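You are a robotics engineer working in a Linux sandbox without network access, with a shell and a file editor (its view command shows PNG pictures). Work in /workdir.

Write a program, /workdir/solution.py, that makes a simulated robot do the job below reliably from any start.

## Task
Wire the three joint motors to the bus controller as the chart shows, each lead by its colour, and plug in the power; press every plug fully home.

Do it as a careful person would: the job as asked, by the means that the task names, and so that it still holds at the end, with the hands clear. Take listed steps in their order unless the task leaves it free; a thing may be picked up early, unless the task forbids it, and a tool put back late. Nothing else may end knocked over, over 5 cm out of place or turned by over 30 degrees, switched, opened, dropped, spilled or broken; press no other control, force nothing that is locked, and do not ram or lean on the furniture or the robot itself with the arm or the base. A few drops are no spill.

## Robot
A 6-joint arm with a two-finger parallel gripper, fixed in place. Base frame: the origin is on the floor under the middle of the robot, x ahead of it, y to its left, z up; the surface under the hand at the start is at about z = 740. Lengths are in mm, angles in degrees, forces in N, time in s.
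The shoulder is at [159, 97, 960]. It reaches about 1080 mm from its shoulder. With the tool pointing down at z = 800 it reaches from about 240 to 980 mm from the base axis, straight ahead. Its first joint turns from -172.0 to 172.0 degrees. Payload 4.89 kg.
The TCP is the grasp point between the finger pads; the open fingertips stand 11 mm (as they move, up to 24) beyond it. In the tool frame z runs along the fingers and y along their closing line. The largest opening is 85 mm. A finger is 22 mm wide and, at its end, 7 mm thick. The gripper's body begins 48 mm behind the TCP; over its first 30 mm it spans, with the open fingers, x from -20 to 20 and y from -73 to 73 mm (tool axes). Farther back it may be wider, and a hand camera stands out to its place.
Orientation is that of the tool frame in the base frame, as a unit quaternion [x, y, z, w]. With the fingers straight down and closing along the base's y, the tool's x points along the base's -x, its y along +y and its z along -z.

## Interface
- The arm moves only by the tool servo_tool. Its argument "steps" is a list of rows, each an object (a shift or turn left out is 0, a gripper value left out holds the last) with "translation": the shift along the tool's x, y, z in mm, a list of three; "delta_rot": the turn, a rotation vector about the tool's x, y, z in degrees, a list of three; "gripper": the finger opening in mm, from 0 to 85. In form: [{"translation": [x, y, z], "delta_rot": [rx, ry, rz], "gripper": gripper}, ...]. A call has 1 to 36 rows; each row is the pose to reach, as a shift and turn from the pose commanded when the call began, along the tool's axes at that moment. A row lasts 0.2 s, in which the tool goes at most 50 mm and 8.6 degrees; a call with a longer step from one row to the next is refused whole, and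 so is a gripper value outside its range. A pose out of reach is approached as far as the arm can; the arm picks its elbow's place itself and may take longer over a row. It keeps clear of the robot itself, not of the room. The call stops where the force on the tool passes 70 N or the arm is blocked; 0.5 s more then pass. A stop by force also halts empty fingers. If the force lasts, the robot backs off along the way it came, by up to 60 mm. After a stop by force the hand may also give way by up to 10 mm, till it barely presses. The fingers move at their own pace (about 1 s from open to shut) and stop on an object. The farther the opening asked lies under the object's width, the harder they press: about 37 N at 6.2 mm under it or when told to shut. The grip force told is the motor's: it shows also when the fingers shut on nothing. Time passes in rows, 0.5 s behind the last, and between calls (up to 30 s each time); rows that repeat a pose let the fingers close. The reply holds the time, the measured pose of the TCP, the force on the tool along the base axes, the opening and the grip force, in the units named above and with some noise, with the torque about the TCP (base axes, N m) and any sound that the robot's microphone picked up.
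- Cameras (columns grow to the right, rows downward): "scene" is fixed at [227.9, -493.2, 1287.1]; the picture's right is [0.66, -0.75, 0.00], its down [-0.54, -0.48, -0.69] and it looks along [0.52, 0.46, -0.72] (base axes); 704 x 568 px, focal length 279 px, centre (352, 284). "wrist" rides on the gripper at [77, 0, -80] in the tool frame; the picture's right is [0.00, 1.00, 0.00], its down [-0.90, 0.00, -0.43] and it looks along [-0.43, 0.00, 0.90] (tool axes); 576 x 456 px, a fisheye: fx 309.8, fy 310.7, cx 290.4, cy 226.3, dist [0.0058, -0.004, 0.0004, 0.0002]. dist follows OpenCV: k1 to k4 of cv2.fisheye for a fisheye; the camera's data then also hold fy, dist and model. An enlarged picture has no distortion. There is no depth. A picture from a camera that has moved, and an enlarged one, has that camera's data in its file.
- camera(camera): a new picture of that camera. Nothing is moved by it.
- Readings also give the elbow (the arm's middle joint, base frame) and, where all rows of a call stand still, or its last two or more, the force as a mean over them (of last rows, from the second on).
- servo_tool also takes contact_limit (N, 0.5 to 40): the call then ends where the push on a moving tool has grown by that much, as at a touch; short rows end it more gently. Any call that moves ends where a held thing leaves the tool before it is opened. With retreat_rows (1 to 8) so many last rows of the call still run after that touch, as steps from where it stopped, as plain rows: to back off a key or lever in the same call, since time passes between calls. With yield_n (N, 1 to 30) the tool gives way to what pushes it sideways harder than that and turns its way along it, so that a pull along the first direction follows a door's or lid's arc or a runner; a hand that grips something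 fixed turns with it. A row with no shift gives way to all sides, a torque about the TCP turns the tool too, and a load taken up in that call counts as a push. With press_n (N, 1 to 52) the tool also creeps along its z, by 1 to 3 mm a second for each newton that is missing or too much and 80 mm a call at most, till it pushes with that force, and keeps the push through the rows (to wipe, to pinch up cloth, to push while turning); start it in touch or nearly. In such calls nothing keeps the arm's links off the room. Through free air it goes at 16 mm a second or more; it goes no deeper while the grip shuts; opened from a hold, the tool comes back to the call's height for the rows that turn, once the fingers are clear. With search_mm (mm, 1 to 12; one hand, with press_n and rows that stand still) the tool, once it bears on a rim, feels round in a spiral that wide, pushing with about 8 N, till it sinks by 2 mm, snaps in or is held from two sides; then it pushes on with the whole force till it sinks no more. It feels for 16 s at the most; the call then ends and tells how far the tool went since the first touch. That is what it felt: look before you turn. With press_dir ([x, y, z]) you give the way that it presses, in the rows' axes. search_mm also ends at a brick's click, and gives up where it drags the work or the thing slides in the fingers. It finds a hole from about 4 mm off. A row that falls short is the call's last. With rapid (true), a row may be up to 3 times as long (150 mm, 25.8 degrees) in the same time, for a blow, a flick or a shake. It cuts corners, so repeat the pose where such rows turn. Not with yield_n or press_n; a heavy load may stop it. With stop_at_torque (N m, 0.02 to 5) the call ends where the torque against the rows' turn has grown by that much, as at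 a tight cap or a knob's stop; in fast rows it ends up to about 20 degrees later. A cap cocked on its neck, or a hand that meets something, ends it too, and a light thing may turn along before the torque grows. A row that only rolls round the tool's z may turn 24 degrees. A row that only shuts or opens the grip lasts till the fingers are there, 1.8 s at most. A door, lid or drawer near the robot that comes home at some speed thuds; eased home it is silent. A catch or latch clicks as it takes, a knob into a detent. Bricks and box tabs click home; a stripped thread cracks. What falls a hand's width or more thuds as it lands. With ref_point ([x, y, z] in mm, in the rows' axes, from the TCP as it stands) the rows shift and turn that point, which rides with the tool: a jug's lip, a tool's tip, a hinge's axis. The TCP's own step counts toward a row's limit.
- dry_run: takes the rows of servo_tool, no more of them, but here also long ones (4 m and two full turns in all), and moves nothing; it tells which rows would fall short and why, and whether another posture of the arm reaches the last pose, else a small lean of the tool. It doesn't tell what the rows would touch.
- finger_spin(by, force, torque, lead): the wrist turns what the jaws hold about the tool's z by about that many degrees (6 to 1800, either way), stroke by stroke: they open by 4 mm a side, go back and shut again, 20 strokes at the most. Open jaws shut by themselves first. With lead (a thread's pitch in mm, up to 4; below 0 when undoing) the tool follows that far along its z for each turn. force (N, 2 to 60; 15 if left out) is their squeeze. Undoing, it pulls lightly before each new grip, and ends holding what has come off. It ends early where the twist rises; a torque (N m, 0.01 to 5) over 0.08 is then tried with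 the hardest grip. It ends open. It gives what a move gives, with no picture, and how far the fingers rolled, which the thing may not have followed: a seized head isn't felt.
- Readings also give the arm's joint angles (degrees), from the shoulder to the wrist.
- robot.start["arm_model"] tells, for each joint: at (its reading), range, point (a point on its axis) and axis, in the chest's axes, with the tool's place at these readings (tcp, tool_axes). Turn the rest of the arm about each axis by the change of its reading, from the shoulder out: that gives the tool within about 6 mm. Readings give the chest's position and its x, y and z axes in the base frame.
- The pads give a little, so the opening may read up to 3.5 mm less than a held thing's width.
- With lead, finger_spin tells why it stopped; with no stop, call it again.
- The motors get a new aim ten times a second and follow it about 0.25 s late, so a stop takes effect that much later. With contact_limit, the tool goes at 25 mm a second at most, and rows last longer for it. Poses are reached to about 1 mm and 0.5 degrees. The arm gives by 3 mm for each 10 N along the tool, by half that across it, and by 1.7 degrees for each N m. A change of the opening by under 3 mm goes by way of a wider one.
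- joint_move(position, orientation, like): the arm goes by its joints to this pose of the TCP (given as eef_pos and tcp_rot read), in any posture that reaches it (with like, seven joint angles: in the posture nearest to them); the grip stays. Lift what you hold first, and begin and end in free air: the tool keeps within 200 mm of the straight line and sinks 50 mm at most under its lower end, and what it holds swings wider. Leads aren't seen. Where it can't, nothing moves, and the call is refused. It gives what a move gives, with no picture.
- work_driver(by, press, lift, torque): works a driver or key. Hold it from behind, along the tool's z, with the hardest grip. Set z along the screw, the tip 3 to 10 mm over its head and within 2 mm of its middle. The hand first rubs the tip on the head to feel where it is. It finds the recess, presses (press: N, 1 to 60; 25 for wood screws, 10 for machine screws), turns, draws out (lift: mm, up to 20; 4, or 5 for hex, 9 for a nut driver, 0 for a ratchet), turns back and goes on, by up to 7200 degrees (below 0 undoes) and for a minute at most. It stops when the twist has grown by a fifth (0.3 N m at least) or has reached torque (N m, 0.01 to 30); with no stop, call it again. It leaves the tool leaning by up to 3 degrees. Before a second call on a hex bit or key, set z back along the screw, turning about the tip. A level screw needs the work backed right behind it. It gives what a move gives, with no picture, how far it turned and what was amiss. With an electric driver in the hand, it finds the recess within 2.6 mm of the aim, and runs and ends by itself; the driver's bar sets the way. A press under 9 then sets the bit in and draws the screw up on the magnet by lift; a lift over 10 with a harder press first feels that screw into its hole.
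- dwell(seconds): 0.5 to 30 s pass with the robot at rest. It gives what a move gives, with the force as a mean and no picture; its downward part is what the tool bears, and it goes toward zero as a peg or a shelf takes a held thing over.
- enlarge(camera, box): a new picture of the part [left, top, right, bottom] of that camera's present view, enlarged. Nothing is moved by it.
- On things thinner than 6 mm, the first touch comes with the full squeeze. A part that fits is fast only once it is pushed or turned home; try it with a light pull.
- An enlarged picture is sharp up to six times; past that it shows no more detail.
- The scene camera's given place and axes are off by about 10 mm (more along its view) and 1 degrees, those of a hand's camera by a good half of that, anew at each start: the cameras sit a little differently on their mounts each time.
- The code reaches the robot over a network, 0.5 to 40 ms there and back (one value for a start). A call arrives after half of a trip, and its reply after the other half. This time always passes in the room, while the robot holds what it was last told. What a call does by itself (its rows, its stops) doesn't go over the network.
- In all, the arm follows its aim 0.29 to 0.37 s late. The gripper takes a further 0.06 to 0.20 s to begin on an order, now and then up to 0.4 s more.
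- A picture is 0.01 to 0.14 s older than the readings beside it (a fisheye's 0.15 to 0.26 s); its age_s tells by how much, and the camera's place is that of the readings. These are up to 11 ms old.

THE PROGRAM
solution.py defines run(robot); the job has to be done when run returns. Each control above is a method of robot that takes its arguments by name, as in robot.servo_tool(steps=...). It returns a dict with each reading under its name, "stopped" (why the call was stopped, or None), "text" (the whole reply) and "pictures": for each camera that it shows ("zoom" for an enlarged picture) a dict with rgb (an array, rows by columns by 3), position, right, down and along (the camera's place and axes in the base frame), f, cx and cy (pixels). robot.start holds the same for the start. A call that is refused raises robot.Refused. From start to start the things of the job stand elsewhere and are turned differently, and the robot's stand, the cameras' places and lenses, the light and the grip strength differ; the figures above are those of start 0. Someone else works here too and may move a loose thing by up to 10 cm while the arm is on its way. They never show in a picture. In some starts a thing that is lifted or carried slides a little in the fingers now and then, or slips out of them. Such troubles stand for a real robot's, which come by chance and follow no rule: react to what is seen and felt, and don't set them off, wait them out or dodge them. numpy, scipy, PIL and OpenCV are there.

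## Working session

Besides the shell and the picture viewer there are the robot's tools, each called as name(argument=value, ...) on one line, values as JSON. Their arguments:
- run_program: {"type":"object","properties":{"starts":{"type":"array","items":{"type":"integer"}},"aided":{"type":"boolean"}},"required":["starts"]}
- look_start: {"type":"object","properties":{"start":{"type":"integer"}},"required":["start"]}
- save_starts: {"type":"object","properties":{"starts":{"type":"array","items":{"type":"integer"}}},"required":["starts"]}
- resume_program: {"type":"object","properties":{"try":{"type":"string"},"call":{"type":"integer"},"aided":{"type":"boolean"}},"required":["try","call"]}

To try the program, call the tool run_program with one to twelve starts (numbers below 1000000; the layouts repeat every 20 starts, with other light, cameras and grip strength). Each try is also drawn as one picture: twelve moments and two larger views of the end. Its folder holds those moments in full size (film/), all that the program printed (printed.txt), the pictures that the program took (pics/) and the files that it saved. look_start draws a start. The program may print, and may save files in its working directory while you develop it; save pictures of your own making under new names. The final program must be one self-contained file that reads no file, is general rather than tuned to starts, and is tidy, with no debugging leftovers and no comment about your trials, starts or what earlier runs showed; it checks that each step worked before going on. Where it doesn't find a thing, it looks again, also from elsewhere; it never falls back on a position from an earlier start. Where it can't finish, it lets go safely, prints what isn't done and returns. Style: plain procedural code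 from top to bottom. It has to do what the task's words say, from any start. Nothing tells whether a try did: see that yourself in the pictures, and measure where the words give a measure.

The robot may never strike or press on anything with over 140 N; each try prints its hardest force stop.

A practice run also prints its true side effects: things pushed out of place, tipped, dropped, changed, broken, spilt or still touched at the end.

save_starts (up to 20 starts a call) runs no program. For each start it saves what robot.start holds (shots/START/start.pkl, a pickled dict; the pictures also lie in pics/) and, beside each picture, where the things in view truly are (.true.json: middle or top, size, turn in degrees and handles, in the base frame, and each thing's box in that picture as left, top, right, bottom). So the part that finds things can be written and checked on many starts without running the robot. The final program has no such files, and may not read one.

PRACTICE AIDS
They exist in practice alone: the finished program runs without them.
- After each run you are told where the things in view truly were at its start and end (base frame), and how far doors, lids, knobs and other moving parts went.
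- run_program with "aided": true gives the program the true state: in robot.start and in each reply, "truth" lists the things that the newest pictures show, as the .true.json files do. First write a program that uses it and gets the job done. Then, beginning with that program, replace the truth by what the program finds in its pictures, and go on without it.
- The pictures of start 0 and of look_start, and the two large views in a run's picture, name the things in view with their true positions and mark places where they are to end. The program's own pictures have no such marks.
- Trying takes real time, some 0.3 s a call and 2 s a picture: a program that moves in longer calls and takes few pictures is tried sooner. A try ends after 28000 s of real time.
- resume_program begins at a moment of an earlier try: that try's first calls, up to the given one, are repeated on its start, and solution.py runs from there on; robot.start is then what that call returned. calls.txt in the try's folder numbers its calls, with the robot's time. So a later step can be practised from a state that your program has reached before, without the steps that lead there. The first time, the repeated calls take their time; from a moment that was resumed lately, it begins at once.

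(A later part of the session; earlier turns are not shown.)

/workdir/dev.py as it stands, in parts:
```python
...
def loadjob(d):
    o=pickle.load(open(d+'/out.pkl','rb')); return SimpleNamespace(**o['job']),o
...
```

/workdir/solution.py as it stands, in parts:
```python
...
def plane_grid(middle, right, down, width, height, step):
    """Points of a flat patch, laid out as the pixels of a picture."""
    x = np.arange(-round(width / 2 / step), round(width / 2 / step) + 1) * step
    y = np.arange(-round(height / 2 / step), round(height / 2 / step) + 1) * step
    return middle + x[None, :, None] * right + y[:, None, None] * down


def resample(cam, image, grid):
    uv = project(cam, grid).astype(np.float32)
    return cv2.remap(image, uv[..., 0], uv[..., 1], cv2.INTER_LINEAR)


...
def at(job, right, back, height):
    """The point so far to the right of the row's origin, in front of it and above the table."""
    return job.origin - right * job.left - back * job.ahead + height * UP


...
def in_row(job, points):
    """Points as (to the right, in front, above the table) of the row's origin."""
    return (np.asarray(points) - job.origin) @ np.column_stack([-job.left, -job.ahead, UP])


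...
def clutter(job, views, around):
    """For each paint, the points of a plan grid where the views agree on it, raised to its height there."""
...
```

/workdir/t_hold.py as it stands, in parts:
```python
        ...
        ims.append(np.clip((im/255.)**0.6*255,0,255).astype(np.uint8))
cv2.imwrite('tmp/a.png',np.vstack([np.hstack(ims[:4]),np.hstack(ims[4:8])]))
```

```bash
cd /workdir; for s in 0 1; do echo == $s; grep '^#' runs/012_start$s/trace.txt | grep -v chart | tr -s ' ' | cut -c1-200; done
```

```text
== 0
# mount [ 2.47 -5.26 5.39 -0.06 -0.14 -0.71] table 740.04 [140. 109. 73.]
# over {'orange': [(-10, 98, 0, 1.07), (76, 98, 0, 1.05)], 'yellow': [(134, 130, -15, 1.09), (220, 150, -15, 1.1)], 'green': [(200, 70, -30, 1.04), (272, 120, -30, 1.09)], 'black': [(-78, 66, 0, 0.87)
# option yellow None [134.61 129.45 6.37] [ -0.69 0.34 -14.16] 0.99 cost 1.5 1.5 23 [-2. 0. -0.87]
# down [ 0.14 0.04 -0.34]
# spot [ 44. 130. 8.] 91.17
# over {'orange': [(-10, 98, 0, 1.07), (78, 98, 0, 1.04)], 'yellow': [(42, 128, 15, 1.08), (212, 150, -30, 1.07)], 'green': [(200, 70, -30, 1.04), (272, 120, -30, 1.09)], 'black': [(-78, 64, 0, 0.86)]
# option yellow None [213.41 149.03 6.83] [ 6.900e-01 -1.000e-02 -3.521e+01] 0.97 cost 0.0 0.0 23 [-2. -0. -3.99]
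# down [-0.05 -0.2 -0.29]
# spot [274. 180. 8.] 99.03
# over {'orange': [(-10, 98, 0, 1.07), (78, 100, 0, 1.08)], 'yellow': [(64, 144, 45, 1.13), (270, 164, -30, 1.13)], 'green': [(200, 70, -30, 1.04), (272, 120, -30, 1.09)], 'black': [(-78, 66, 0, 0.88)
# option yellow None [270.56 164.2 6.42] [ 0.73 -0.36 -32.73] 0.97 cost 1.58 1.58 23 [-5. -1.5 -3.92]
# down [-0.44 0.23 0.56]
# spot [282. 178. 8.] 31.79
# over {'orange': [(-10, 98, 0, 1.08), (80, 100, 0, 1.08)], 'yellow': [(66, 144, 45, 1.13), (254, 144, -15, 1.12)], 'green': [(200, 70, -30, 1.04), (274, 120, -30, 0.8)], 'black': [(-78, 64, 0, 0.89)]
# option yellow None [255.29 144. 17.08] [ -3.76 -10.08 -20.22] 0.97 cost 0.0 8.0 23 [-1.97 0. -4.37]
# cable option [246.48 169.58 6.46] 2.15
# option green 3 [199.66 71.02 6.56] [ 1.33 -0.27 -34.68] 0.86 cost 0.0 0.0 23 [-2. -0. -4.]
# down [-0.45 0.12 -0.01]
# hold [ 1.23 0.75 -1.96] [-0.01 -4.58 0.04] 1.0
# pushed [-3.93 0.33 -0.98] [-4.74 -0.64 -2.5 ]
# pressed True [ 1.8 0.69 -0.78]
# over {'orange': [(-10, 98, 0, 1.08), (80, 100, 0, 1.08)], 'yellow': [(66, 144, 45, 1.13), (254, 144, -15, 1.11)], 'green': [(276, 120, -30, 0.79)], 'black': [(-78, 64, 0, 0.88)]}
# option yellow None [255.59 143.97 16.67] [ -6.49 -9.76 -19.93] 0.98 cost 0.0 0.0 23 [-1.97 -0. -4.37]
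# down [ 0.71 -0.68 -0.75]
# spot [326. 142. 8.] 70.97
# over {'orange': [(-8, 98, 0, 1.01), (142, 114, -15, 0.99)], 'yellow': [(108, 162, 60, 1.12), (326, 140, -15, 1.11)], 'green': [(272, 118, -45, 1.07)], 'black': [(-78, 64, 0, 0.87)]}
# option orange None [141.66 115.74 6.44] [ 2.58 -0.57 -20.84] 0.87 cost 22.2 22.2 23 [ 1. -1.5 -3.94]
# cable option [132.55 140.49 0.96] 30.98
# option green 6 [272.07 118.85 6.38] [ 1.01 0.14 -51.66] 0.91 cost 0.0 0.0 23 [-2. -0. -3.88]
# down [0.9 0.35 0.46]
# hold [ 2.2 -0.1 -1.49] [ 0.02 -2.24 -0.44] 1.0
# pushed [-3.53 -0.28 -0.39] [-6.43 0.21 -1. ]
# pressed True [ 1.91 -0.21 -0.49]
# over {'orange': [(-8, 98, 0, 1.01), (140, 114, -15, 0.99)], 'yellow': [(108, 162, 60, 1.12), (326, 140, -15, 1.11)], 'black': [(-78, 64, 0, 0.87)]}
# option yellow None [105.87 162.22 8.29] [-11.49 -7.1 60.04] 0.95 cost 0.45 0.45 23 [ 1. 0. -3.99]
# down [-0.27 0.25 0.86]
# spot [202. 182. 8.] 118.0
# over {'orange': [(-10, 98, 15, 1.01), (142, 116, -30, 1.01)], 'yellow': [(198, 178, 15, 1.07), (318, 146, 0, 1.09)], 'black': [(-78, 64, 0, 0.88)]}
# option orange 4 [141.48 116.36 6.58] [ -0.15 -0.07 -22.18] 0.88 cost 0.45 0.45 23 [-5. -0. -4.01]
# down [-0.37 0.28 0.38]
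# hold [ 1.37 0.47 -1.89] [ 0.01 -1.48 -0.1 ] 1.0
# pushed [-3.66 0.1 -0.76] [-6.43 0.07 -1.3 ]
# pressed True [ 1.93 -0.26 -0.96]
# over {'orange': [(14, 92, 60, 1.07)], 'yellow': [(198, 178, 15, 1.07), (318, 146, 0, 1.1)], 'black': [(-78, 64, 0, 0.89)]}
# option orange 1 [14.59 91.84 6.55] [-0.43 -0.32 58.91] 0.84 cost 0.0 0.0 23 [-2. -0. -4.]
# down [-1.17 -0.24 0.21]
# hold [ 0.34 0.19 -1.69] [-0. -3.17 0.27] 1.0
# pushed [-4.41 0.44 -0.23] [-5.52 0.14 -0.6 ]
# pressed True [ 1.53 0.3 -0.13]
# over {'yellow': [(198, 178, 15, 1.07), (318, 146, 0, 1.1)], 'black': [(-78, 66, 0, 0.88)]}
# option yellow 2 [198.59 178.8 6.52] [ 0.53 -0.01 9.2 ] 0.97 cost 0.0 0.0 23 [-2. -0. -4.]
# down [0.04 0.66 0.04]
# hold [ 0.95 -0.07 -1.85] [ 0.01 -1.34 0.1 ] 1.0
# pushed [-4.48 -0.03 -0.83] [-5.52 -0.57 -0.4 ]
# pressed True [ 1.67 0.05 -0.93]
# over {'yellow': [(282, 132, -60, 1.09)], 'black': [(-78, 64, 0, 0.86)]}
# option yellow 5 [281.43 133.41 6.81] [ -0.07 0.69 -66.55] 0.93 cost 0.75 0.75 23 [-2. -1.5 -3.98]
# down [ 0.74 -0.73 -0.77]
# hold [ 0.98 0.06 -1.82] [ 0.01 -3.3 -0.15] 1.0
# pushed [-4.13 -0.08 -0.68] [-6.51 0.28 1.4 ]
# pressed True [ 1.24 -0.08 -0.58]
# socket 1 [ 0.01 -0.24 0.69] [0.39 1.5 0.4 ] 0.94
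# socket 2 [ 0.28 -0.12 0.73] [-0.69 0.94 0.24] 0.97
# socket 3 [0.49 0.03 0.33] [-0.09 0.57 0.21] 0.95
# socket 4 [0.48 0.16 0.16] [ 1.08 0.47 -0.56] 0.93
# socket 5 [ 0.26 -0.05 0.54] [-0.35 1.16 -0.02] 0.86
# socket 6 [0.27 0.37 0.48] [-1.12 1.38 -0.44] 0.93
# over {'black': [(-78, 64, 0, 0.89)]}
# option black 0 [-78.14 64.51 6.42] [-1.49 -0.06 -2.31] 0.61 cost 0.0 0.0 23 [-2. 0. -3.92]
# down [-0.2 0.09 -0.24]
# hold [ 0.21 0.09 -0.15] [-0. 0.71 0.02] 0.77
# pushed [-4.56 -0.01 -0.51] [-7.57 0.07 0.8 ]
# pressed True [ 0.89 0.06 -0.21]
# socket 0 [ 0.23 -0.2 -0.32] [-3.97 0.21 -0.17] 0.71
# socket 1 [ 0.15 -0.31 0.8 ] [-1.36 1.33 0.39] 0.98
# socket 2 [0.44 0.01 0.29] [0.52 0.89 0.19] 0.97
# socket 3 [0.44 0.28 0.08] [-0.01 0.63 0.25] 0.96
# socket 4 [ 0.24 -0.01 0.3 ] [ 0.79 0.72 -0.55] 0.94
# socket 5 [ 0.59 -0.02 0.2 ] [-0.66 1.01 -0.08] 0.87
# socket 6 [0.42 0.43 0.48] [ 0.9 1.58 -0.16] 0.99
== 1
# mount [ 4.4 1.99 3.9 -0.23 -0.02 -0.18] table 740.07 [147. 110. 71.]
# over {'orange': [(16, 70, 15, 1.06), (106, 44, 15, 1.05)], 'yellow': [(68, 58, -15, 1.07), (144, 90, -15, 1.02)], 'green': [(288, 64, 15, 1.08), (372, 42, 15, 1.04)], 'black': [(-34, 76, 0, 0.92)]}
# option orange None [104.87 45.3 6.8 ] [ 0.97 0.13 16.59] 0.97 cost 0.0 0.0 23 [-2. -0. -4.]
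# down [ 0.39 0.09 -0.47]
# spot [-74. 66. 8.] 212.76
# over {'orange': [(-62, 64, 45, 0.92), (-20, 90, -15, 1.02)], 'yellow': [(64, 60, -30, 1.06), (142, 90, -30, 1.05)], 'green': [(288, 64, 15, 1.08), (372, 40, 15, 1.04)], 'black': [(-34, 72, 0, 0.68)]
# option yellow 5 [140.83 89.49 6.73] [ -0.6 0.23 -25.25] 0.98 cost 0.0 0.0 23 [-2. -0. -4.]
# down [ 1.3 -0.38 -0.41]
# hold [ 0.77 -0.12 -1.47] [ 0.01 -1.48 -0.2 ] 1.0
# pushed [-4.17 -0.12 -0.17] [-6.29 0.35 -0.8 ]
# pressed True [ 1.55 -0.05 -0.37]
# over {'orange': [(-62, 86, 90, 0.92), (-10, 80, 30, 1.0)], 'yellow': [(54, 24, 15, 0.9)], 'green': [(288, 64, 15, 1.08), (372, 40, 15, 1.04)], 'black': [(-34, 72, 0, 0.77)]}
# option yellow 2 [53.46 22.48 6.7 ] [-0.88 0.07 13.07] 0.97 cost 0.9 0.9 23 [-8. -0. -3.98]
# down [-0.38 0.41 0.2 ]
# hold [ 1.03 0.29 -1.34] [-0. -1.54 -0.35] 1.0
# pushed [-3.99 0.31 0.08] [-7.35 0.28 1.8 ]
# pressed True [1.32 0.09 0.08]
# over {'orange': [(-28, 108, 90, 0.95), (2, 76, 45, 1.04)], 'green': [(288, 64, 15, 1.08), (372, 40, 15, 1.04)], 'black': [(-28, 76, 15, 0.76)]}
# option orange 4 [ 3.42 77.85 9.16] [-26.76 -12.05 46.99] 0.9 cost 0.0 0.0 23 [-2. 0. -4.]
# down [-0.48 0.3 0.07]
# hold [ 0.21 -0.45 -2.12] [-0.03 -0.08 0.58] 0.93
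# pushed [-8.55 0.2 -0.95] [ 2.4 -0.57 -1.8 ]
# hold [-0.07 -0.12 -0.14] [-0.03 -0.68 -0.13] 1.0
# pushed [-4.87 -0.11 -1.22] [-8.27 0.92 -0.1 ]
# pressed True [ 1.15 -0.33 -1.32]
# over {'orange': [(106, 116, 105, 1.11)], 'green': [(288, 64, 15, 1.08), (372, 40, 15, 1.04)], 'black': [(-28, 76, 0, 0.94)]}
# option orange 1 [104.32 115.67 12.26] [-31.18 -9.51 100.78] 0.8 cost 9.2 9.2 23 [ 0.96 1.5 -4.27]
# cable option [140.09 108.32 14.78] 0.46
# down [-0.07 -0.46 0.44]
# over {'orange': [(106, 118, 105, 1.11)], 'green': [(288, 64, 15, 1.08), (372, 40, 15, 1.04)], 'black': [(-28, 76, 0, 0.92)]}
# option orange 1 [105.57 119.13 12.51] [-31.98 -12.5 103.87] 0.86 cost 6.2 6.2 23 [ 0.97 1.5 -4.26]
# cable option [141.54 109.59 15.17] 0.4
# down [-0.2 0.62 -0.22]
# over {'orange': [(108, 122, 105, 1.09)], 'green': [(288, 64, 15, 1.08), (372, 40, 15, 1.04)], 'black': [(-28, 76, 0, 0.95)]}
# option orange 1 [107.31 121.79 12.96] [-31.27 -11.28 104.59] 0.78 cost 6.2 6.2 23 [ 0.96 1.5 -4.27]
# cable option [139.96 112.96 14.96] 0.65
# down [-0.43 0.56 0.53]
# hold [-0.34 0.33 -1.58] [-0.01 -6.79 0.28] 0.53
# pushed [-9.85 -0.29 1.59] [-0.99 0.42 4.6 ]
# hold [ 0.78 -0.08 -3.04] [-0.02 -1.28 -0.01] 1.0
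# pushed [-4.25 -0.22 -1.51] [-6.08 1.84 -0.1 ]
# pressed True [ 1.69 -0.08 -1.31]
# over {'green': [(288, 64, 15, 1.08), (372, 40, 15, 1.04)], 'black': [(-28, 76, 0, 0.94)]}
# option green 3 [287.29 63.63 6.04] [ 0.99 0.72 14.91] 0.83 cost 0.0 0.0 23 [-2. 0. -3.54]
# down [-0.06 0.41 -0.47]
# hold [ 1.29 0.05 -1.52] [-0.01 -2.44 0.05] 1.0
# pushed [-3.57 0.03 -0.78] [-5.3 0.07 -1. ]
# pressed True [ 2.22 -0.25 -0.68]
# over {'green': [(304, 68, -45, 1.08)], 'black': [(-28, 76, 0, 0.95)]}
# option green 6 [303.91 67.02 6.7 ] [ -0.73 -0.22 -46.01] 0.9 cost 0.0 0.0 23 [-2. 0. -4.02]
# down [ 0.95 -0.08 -0.65]
# hold [ 0.25 -0.01 -1.7 ] [ 0.01 -0.98 -0.2 ] 1.0
# pushed [-4.28 -0.12 -0.46] [-6.79 0.71 -1.1 ]
# pressed True [ 1.58 -0.05 -0.56]
# socket 1 [ 0.09 -0.81 0.67] [-1.63 1.26 1.39] 0.97
# socket 2 [ 0.13 -0.29 0.22] [-1.58 0.68 0.09] 0.9
# socket 3 [ 0.14 -0.44 0.63] [-2.78 1.96 0.09] 0.91
# socket 4 [0.19 0.15 0.18] [-2.12 -0.05 -1.28] 0.98
# socket 5 [0.35 0.22 0.33] [-1.28 0.18 -1.57] 0.96
# socket 6 [ 0.29 -0.24 0.17] [0.28 1.22 0.05] 0.98
# over {'black': [(-28, 76, 0, 0.92)]}
# option black 0 [-29.53 74.91 6.22] [0.06 0.56 3.68] 0.65 cost 0.0 0.0 23 [-2. 0. -3.72]
# down [-0.27 0.14 0.33]
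# hold [ 0.95 -0.14 -1.18] [-0.01 -0.35 0.06] 0.94
# pushed [-3.7 0. -0.84] [-6.79 0.14 -1. ]
# pressed True [ 1.6 0.07 -0.74]
# socket 0 [ 0.41 -0.27 -0.09] [-2.06 0.89 -0.09] 0.88
# socket 1 [-0.2 -0.93 0.67] [-5. 1.83 1.38] 0.75
# socket 2 [ 0.25 -0.02 0.26] [0.33 0.37 0.05] 0.9
# socket 3 [ 0.31 -0.48 0.88] [-2.94 2.02 0.09] 0.92
# socket 4 [0.13 0.38 0.21] [-3.12 -0.15 -1.31] 0.96
# socket 5 [0.35 0.29 0.19] [-0.9 0.02 -1.6 ] 0.92
# socket 6 [ 0.38 -0.35 0.28] [-0.58 1.02 -0.15] 0.98
```

```bash
cd /workdir && cat > show.py <<'E'
import sys, solution as S, dev, numpy as np, cv2, glob
from solution import *
d=sys.argv[1]; a,b=int(sys.argv[2]),int(sys.argv[3])
job,o=dev.loadjob('runs/'+d)
T=open('runs/'+d+'/trace.txt').read().split('\n')
L=[l for l in o['log'] if l[1]=='over'][a:b]
ims=[]
for k,l in enumerate(L):
    grid=plane_grid(at(job,160,115,8),-job.left,-job.ahead,580,300,1.0)
    cams=l[2] if isinstance(l[2],list) else [l[2]]
    if len(cams)>1:
        A,B=[resample(c,c.rgb,grid) for c in cams[:2]]
        if in_row(job,cams[0].p)[0]<in_row(job,cams[1].p)[0]: A,B=B,A
        im=B.copy(); im[:,310:]=A[:,310:]
    else: im=resample(cams[0],cams[0].rgb,grid)
    im=np.clip(im[:,:,::-1]*1.35,0,255).astype(np.uint8).copy()
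    n=[t for t in T[:l[0]] if t[0]!='#'][-1].split()[0]
    cv2.putText(im,f'{a+k} c{n}',(500,290),0,0.5,(255,255,255),1); ims.append(im)
while len(ims)%3: ims.append(ims[0]*0)
cv2.imwrite('tmp/a.png',np.vstack([np.hstack(ims[i:i+3]) for i in range(0,len(ims),3)]))
E
cat > lg.sh <<'E'
grep '^#' /workdir/runs/$1/trace.txt | grep -vE "^# (chart|mount|down${2:+|$2})" | tr -s ' ' | sed "s/'//g; s/orange/o/g; s/yellow/y/g; s/green/g/g; s/black/b/g; s/^# //; s/, /,/g" | cut -c1-170
E
python3 show.py 012_start9 0 15; sh lg.sh 012_start9 'hold|over' | head -50
```

```text
option y None [125.85 106.83 6.51] [ -0.23 0.13 -17.74] 0.92 cost 0.0 0.0 23 [-2. 0. -4.]
spot [144. 178. 8.] 144.63
option g 3 [190.52 74.14 6.31] [-1.76 0.34 17.21] 0.81 cost 0.0 0.0 23 [-2. 0. -3.81]
pushed [-4.16 -0.03 -0.75] [-5.66 1.56 -0.7 ]
pressed True [ 1.36 -0.17 -0.95]
option g 6 [265.88 43.75 6.67] [ -1.39 0.06 -23.56] 0.91 cost 0.0 0.0 23 [-2. 0. -4.01]
pushed [-4.06 0.4 -0.73] [-6.93 0. -0.1 ]
pressed True [ 1.67 0.05 -0.83]
option o None [76.47 84.04 6.4 ] [-1.25 0.06 -7.31] 0.88 cost 3.2 3.2 23 [-2. -1.5 -0.9]
spot [-74. 118. 8.] 200.59
option y 5 [149.42 168.98 6.78] [ 0.85 0.08 -33.03] 0.98 cost 0.0 0.0 23 [-2. 0. -3.99]
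pushed [-4.22 0.38 -0.62] [-7.28 -0.49 0. ]
pressed True [ 1.15 -0.19 -0.52]
option y 2 [61.32 82.52 6.45] [-0.79 0.67 50.49] 0.99 cost 0.0 0.0 23 [-2. 0. -3.95]
pushed [-4.19 -0.11 -0.12] [-8.34 2.41 1.4 ]
pressed True [ 1.05 0.03 -0.32]
option o 4 [ -8.89 103.08 6.8 ] [-1.000e-02 2.700e-01 -3.584e+01] 0.92 cost 0.0 0.0 23 [-2. -0. -3.99]
pushed [-4.71 -0.33 -0.63] [-5.37 1.7 -0.4 ]
pressed True [ 1.51 -0.05 -0.63]
option o 1 [118.2 129.33 11.4 ] [-20.48 3.18 109.86] 0.87 cost 13.2 21.2 23 [ 0.96 1.5 -4.27]
cable option [148.29 118.32 13.55] 1.75
spot [ 94. 134. 8.] 29.56
option o 1 [123.22 126.96 15.17] [-3.38 31.96 81.61] 0.96 cost 3.01 11.01 23 [-10.09 -0. 3.38]
cable option [151. 129. 21.06] 0.92
spot [ 92. 132. 8.] 37.47
option o 1 [124.32 120.09 16.66] [11.61 45.19 72.1 ] 0.94 cost 1.35 1.35 23 [-9.99 0. 0.61]
option o 1 [139.23 113.94 21.21] [18.39 57.52 76.09] 0.9 cost 0.45 0.45 23 [ 0.91 -0. -4.42]
option o 1 [171.07 114.16 18.55] [ 9.99 58.23 77.47] 0.95 cost 1.31 1.31 23 [-6.93 0. 0. ]
option o 1 [173.66 112.36 19.73] [ 5.54 62.32 78.79] 0.78 cost 0.53 0.53 23 [-4.15 0. -1.21]
option o 1 [168.24 109.81 19.98] [ 6.51 62.65 78.42] 0.97 cost 0.9 0.9 23 [-6.67 0. 0.42]
option o 1 [168.69 110.86 19.69] [ 7.37 64.3 79.04] 0.96 cost 0.86 0.86 23 [-4.18 0. -1.26]
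option o 1 [168.34 110.35 19.81] [ 6.73 63.96 78.57] 0.95 cost 0.74 0.74 23 [-4.16 -0. -1.22]
option o 1 [166.37 109.39 19.75] [ 6.91 63.23 78.6 ] 0.87 cost 0.9 0.9 23 [-6.68 -0. 0.4 ]
option o 1 [162.62 107.38 19.29] [ 8.32 61.35 75.9 ] 0.94 cost 1.12 1.12 23 [-6.71 0. 0.36]
option o 1 [163.71 108.98 19.2 ] [ 8.39 62.19 76.87] 0.94 cost 1.1 1.1 23 [-6.72 0. 0.34]
option o 1 [165.31 109.25 19.2 ] [ 7.57 62.75 77.34] 0.95 cost 0.9 0.9 23 [-6.68 0. 0.4 ]
option o 1 [163.52 108.18 18.91] [ 9.03 60.28 77.45] 0.94 cost 1.35 1.35 23 [-9.38 -0. 1.74]
option o 1 [162.8 108.58 19.26] [ 8.2 60.49 75.91] 0.96 cost 1.06 1.06 23 [-6.72 -0. 0.33]
option o 1 [163.53 108.63 19.28] [ 8.07 59.93 77.05] 0.9 cost 1.01 1.01 23 [-6.77 -0. 0.26]
option o 1 [164.37 108.87 19.31] [ 8.24 62.19 77.1 ] 0.94 cost 0.9 0.9 23 [-6.72 -0. 0.34]
option o 1 [163.9 108.23 19.14] [ 8.28 61.51 77.26] 0.9 cost 1.29 1.29 23 [-6.75 0. 0.3 ]
option o 1 [162.56 107.66 19.28] [ 9.59 62.53 76.58] 0.94 cost 1.35 1.35 23 [-9.3 -0. 1.88]
option o 1 [162.31 108.53 18.98] [ 8.94 62.8 77.21] 0.96 cost 1.37 1.37 23 [-9.27 0. 1.92]
option o 1 [160.03 106.36 18.98] [ 8.84 60.28 75.85] 0.94 cost 1.35 1.35 23 [-9.29 0. 1.88]
option o 1 [163.36 108.84 19.36] [ 8.25 58.61 75.71] 0.93 cost 1.35 1.35 23 [-9.32 -0. 1.85]
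option o 1 [158.96 107.67 18.7 ] [10.93 60.18 75.77] 0.96 cost 1.41 1.41 23 [-9.43 -0. 1.66]
```

View /workdir/tmp/a.png

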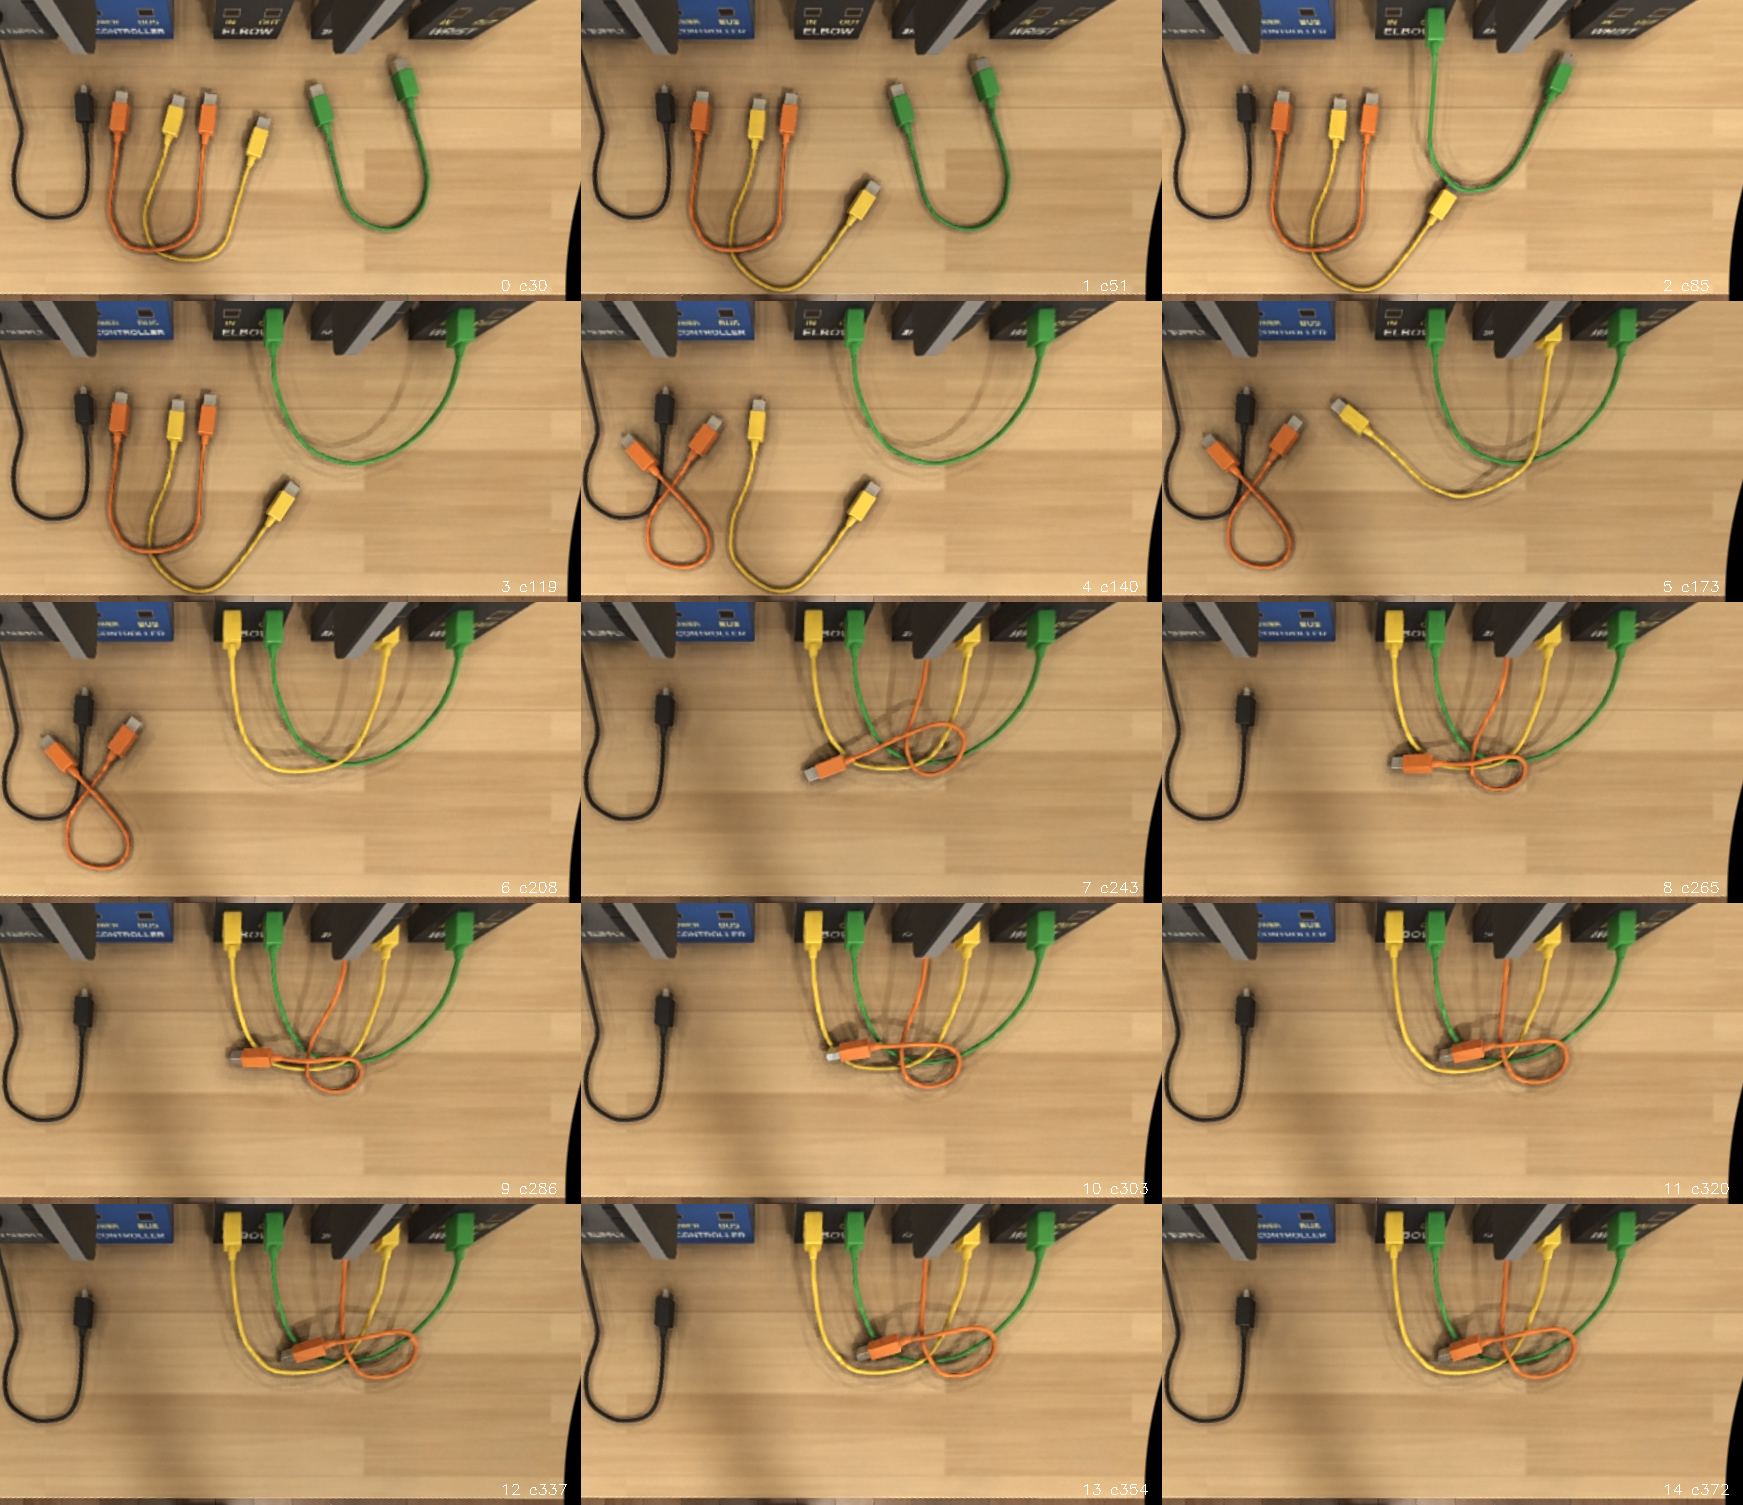

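```bash
cd /workdir && cat > t_loop.py <<'E'
import solution as S, dev, numpy as np, cv2, glob
from solution import *
job,o=dev.loadjob('runs/012_start9')
L=[l for l in o['log'] if l[1]=='inspect']
for l in (L[7],L[-1]):
    _,_,views,guess,plug=l
    f=clutter(job,views,guess.p-15*guess.R[:,0])
    for c in ('yellow','green'):
        q=in_row(job,f[c]); 
        print(c,[(int(s),round(q[m,1].mean()),round(q[m,2].mean())) for s in range(90,260,14) if (m:=abs(q[:,0]-s-7)<7).any()])
job,o=dev.loadjob('runs/012_start0')
L=[l for l in o['log'] if l[1]=='inspect']
for l in L[-5:-1]:
    _,_,views,guess,plug=l
    f=clutter(job,views,guess.p-15*guess.R[:,0])
    for c in ('orange','green'):
        q=in_row(job,f[c]); 
        print(c,[(int(s),round(q[m,1].mean()),round(q[m,2].mean())) for s in range(10,310,14) if (m:=abs(q[:,0]-s-7)<7).any()])
E
python3 t_loop.py; grep -v '^#' runs/012_start9/trace.txt | sed -n 296,301p | cut -c1-260;  grep -v '^#' runs/012_start9/trace.txt | sed -n 327,335p | cut -c1-260
```

```text
yellow [(90, 61, 37), (104, 89, 27), (118, 110, 17), (132, 124, 10), (146, 128, 9), (160, 130, 9), (174, 131, 11), (188, 130, 13), (202, 126, 16)]
green [(146, 95, 24), (160, 108, 20), (174, 117, 14), (188, 121, 14)]
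yellow [(90, 62, 36), (104, 94, 29), (118, 121, 21), (132, 131, 17), (146, 133, 16), (160, 133, 16), (174, 132, 16), (188, 128, 18), (202, 116, 22), (216, 76, 34), (230, 43, 43)]
green [(118, 30, 46), (132, 49, 40), (146, 87, 21), (174, 114, 5), (188, 118, 7), (202, 122, 2), (216, 121, 5), (230, 119, 6), (244, 115, 10)]
orange [(94, 203, 2), (108, 183, 2), (122, 140, 5), (136, 117, 6), (150, 108, 5)]
green [(136, 83, 35), (150, 101, 32), (164, 115, 29), (178, 123, 28), (192, 128, 29), (206, 131, 31)]
orange [(10, 93, 7), (24, 99, 5), (38, 110, 4), (52, 119, 3), (66, 130, 3), (80, 140, 9), (94, 148, 3)]
green []
orange [(122, 122, 32), (136, 119, 32), (150, 122, 48), (164, 116, 52)]
green [(164, 118, 27), (178, 121, 22), (192, 120, 9), (206, 128, 17), (220, 126, 20), (234, 122, 23), (248, 118, 27)]
orange [(192, 64, 42)]
green [(192, 126, 21), (206, 128, 21), (220, 127, 22), (234, 123, 24), (248, 115, 26), (262, 103, 29), (276, 90, 32)]
296 571.3 take>creep>move>send n=2 {'contact_limit': 6} aim[134.2 121.9  55.3] at[134.4 121.9  55.2] F[ 1.8 -0.1 -0.2] gap 23.0 [-67, 31, 0, 106, 137, 90, -106] []
297 573.0 take_plug>take>move>send n=5 {'contact_limit': 4} aim[134.2 121.9  41.3] at[133.9 121.1  41.2] F[0.5 0.6 1.1] gap 23.0 [-67, 33, 0, 106, 139, 90, -106] []
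298 574.3 take_plug>take>set_fingers>send n=1 {} aim[134.2 121.9  41.3] at[133.9 121.1  41.3] F[-0.1  0.   0.1] gap 19.4 [-67, 33, 0, 106, 139, 90, -107] []
299 576.1 do_step>let_go>move>send n=6 {} aim[134.2 121.9  92. ] at[134.7 120.6  91.9] F[-0.4  0.3 -1.2] gap 19.4 [-67, 28, 0, 104, 132, 90, -107] []
300 580.6 look_over>place_camera>move>send n=19 {} aim[294.4 105.8 198.8] at[294.3 105.3 198.6] F[-0.2 -0.2  0.1] gap 85.4 [-78, 29, 0, 82, 106, 93, -34] []
301 wire>advance>look_over>look camera
327 635.5 take_plug>take>move>send n=20 {} aim[178.  114.1  92. ] at[178.3 114.2  91.7] F[ 0.6 -0.3  0.3] gap 23.9 [-71, 29, 0, 102, 131, 90, -124] []
328 637.2 take_plug>take>move>send n=2 {'contact_limit': 5} aim[178.  114.1  66.6] at[178.2 113.9  66.7] F[-0.5 -0.4 -0.4] gap 23.9 [-71, 32, 0, 102, 134, 90, -124] []
329 638.3 take>creep>move>send n=2 {'contact_limit': 6} aim[178.  114.1  61.6] at[178.2 114.2  61.6] F[0.2 1.3 0.1] gap 23.9 [-71, 32, 0, 103, 135, 90, -124] []
330 639.4 take>creep>move>send n=2 {'contact_limit': 6} aim[178.  114.1  56.6] at[178.4 114.   56.9] F[ 0.9 -0.2 -1. ] gap 23.9 [-71, 33, 0, 103, 135, 90, -124] []
331 641.1 take_plug>take>move>send n=5 {'contact_limit': 4} aim[178.  114.1  42.6] at[178.6 113.9  42.6] F[ 0.5 -0.1  0.2] gap 23.9 [-71, 34, 0, 103, 137, 90, -124] []
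332 642.4 take_plug>take>set_fingers>send n=1 {} aim[178.  114.1  42.6] at[178.6 113.9  42.6] F[0.  0.  0.2] gap 19.8 [-71, 34, 0, 103, 137, 90, -124] []
333 644.1 do_step>let_go>move>send n=5 {} aim[178.  114.1  92. ] at[178.5 114.2  91.4] F[0.8 1.1 0.3] gap 19.8 [-71, 29, 0, 102, 131, 90, -124] []
334 649.0 look_over>place_camera>move>send n=21 {} aim[294.4 105.8 198.8] at[294.7 105.3 199.1] F[-0.1  0.1 -0.1] gap 85.2 [-78, 30, 0, 82, 106, 93, -33] []
335 wire>advance>look_over>look camera
```

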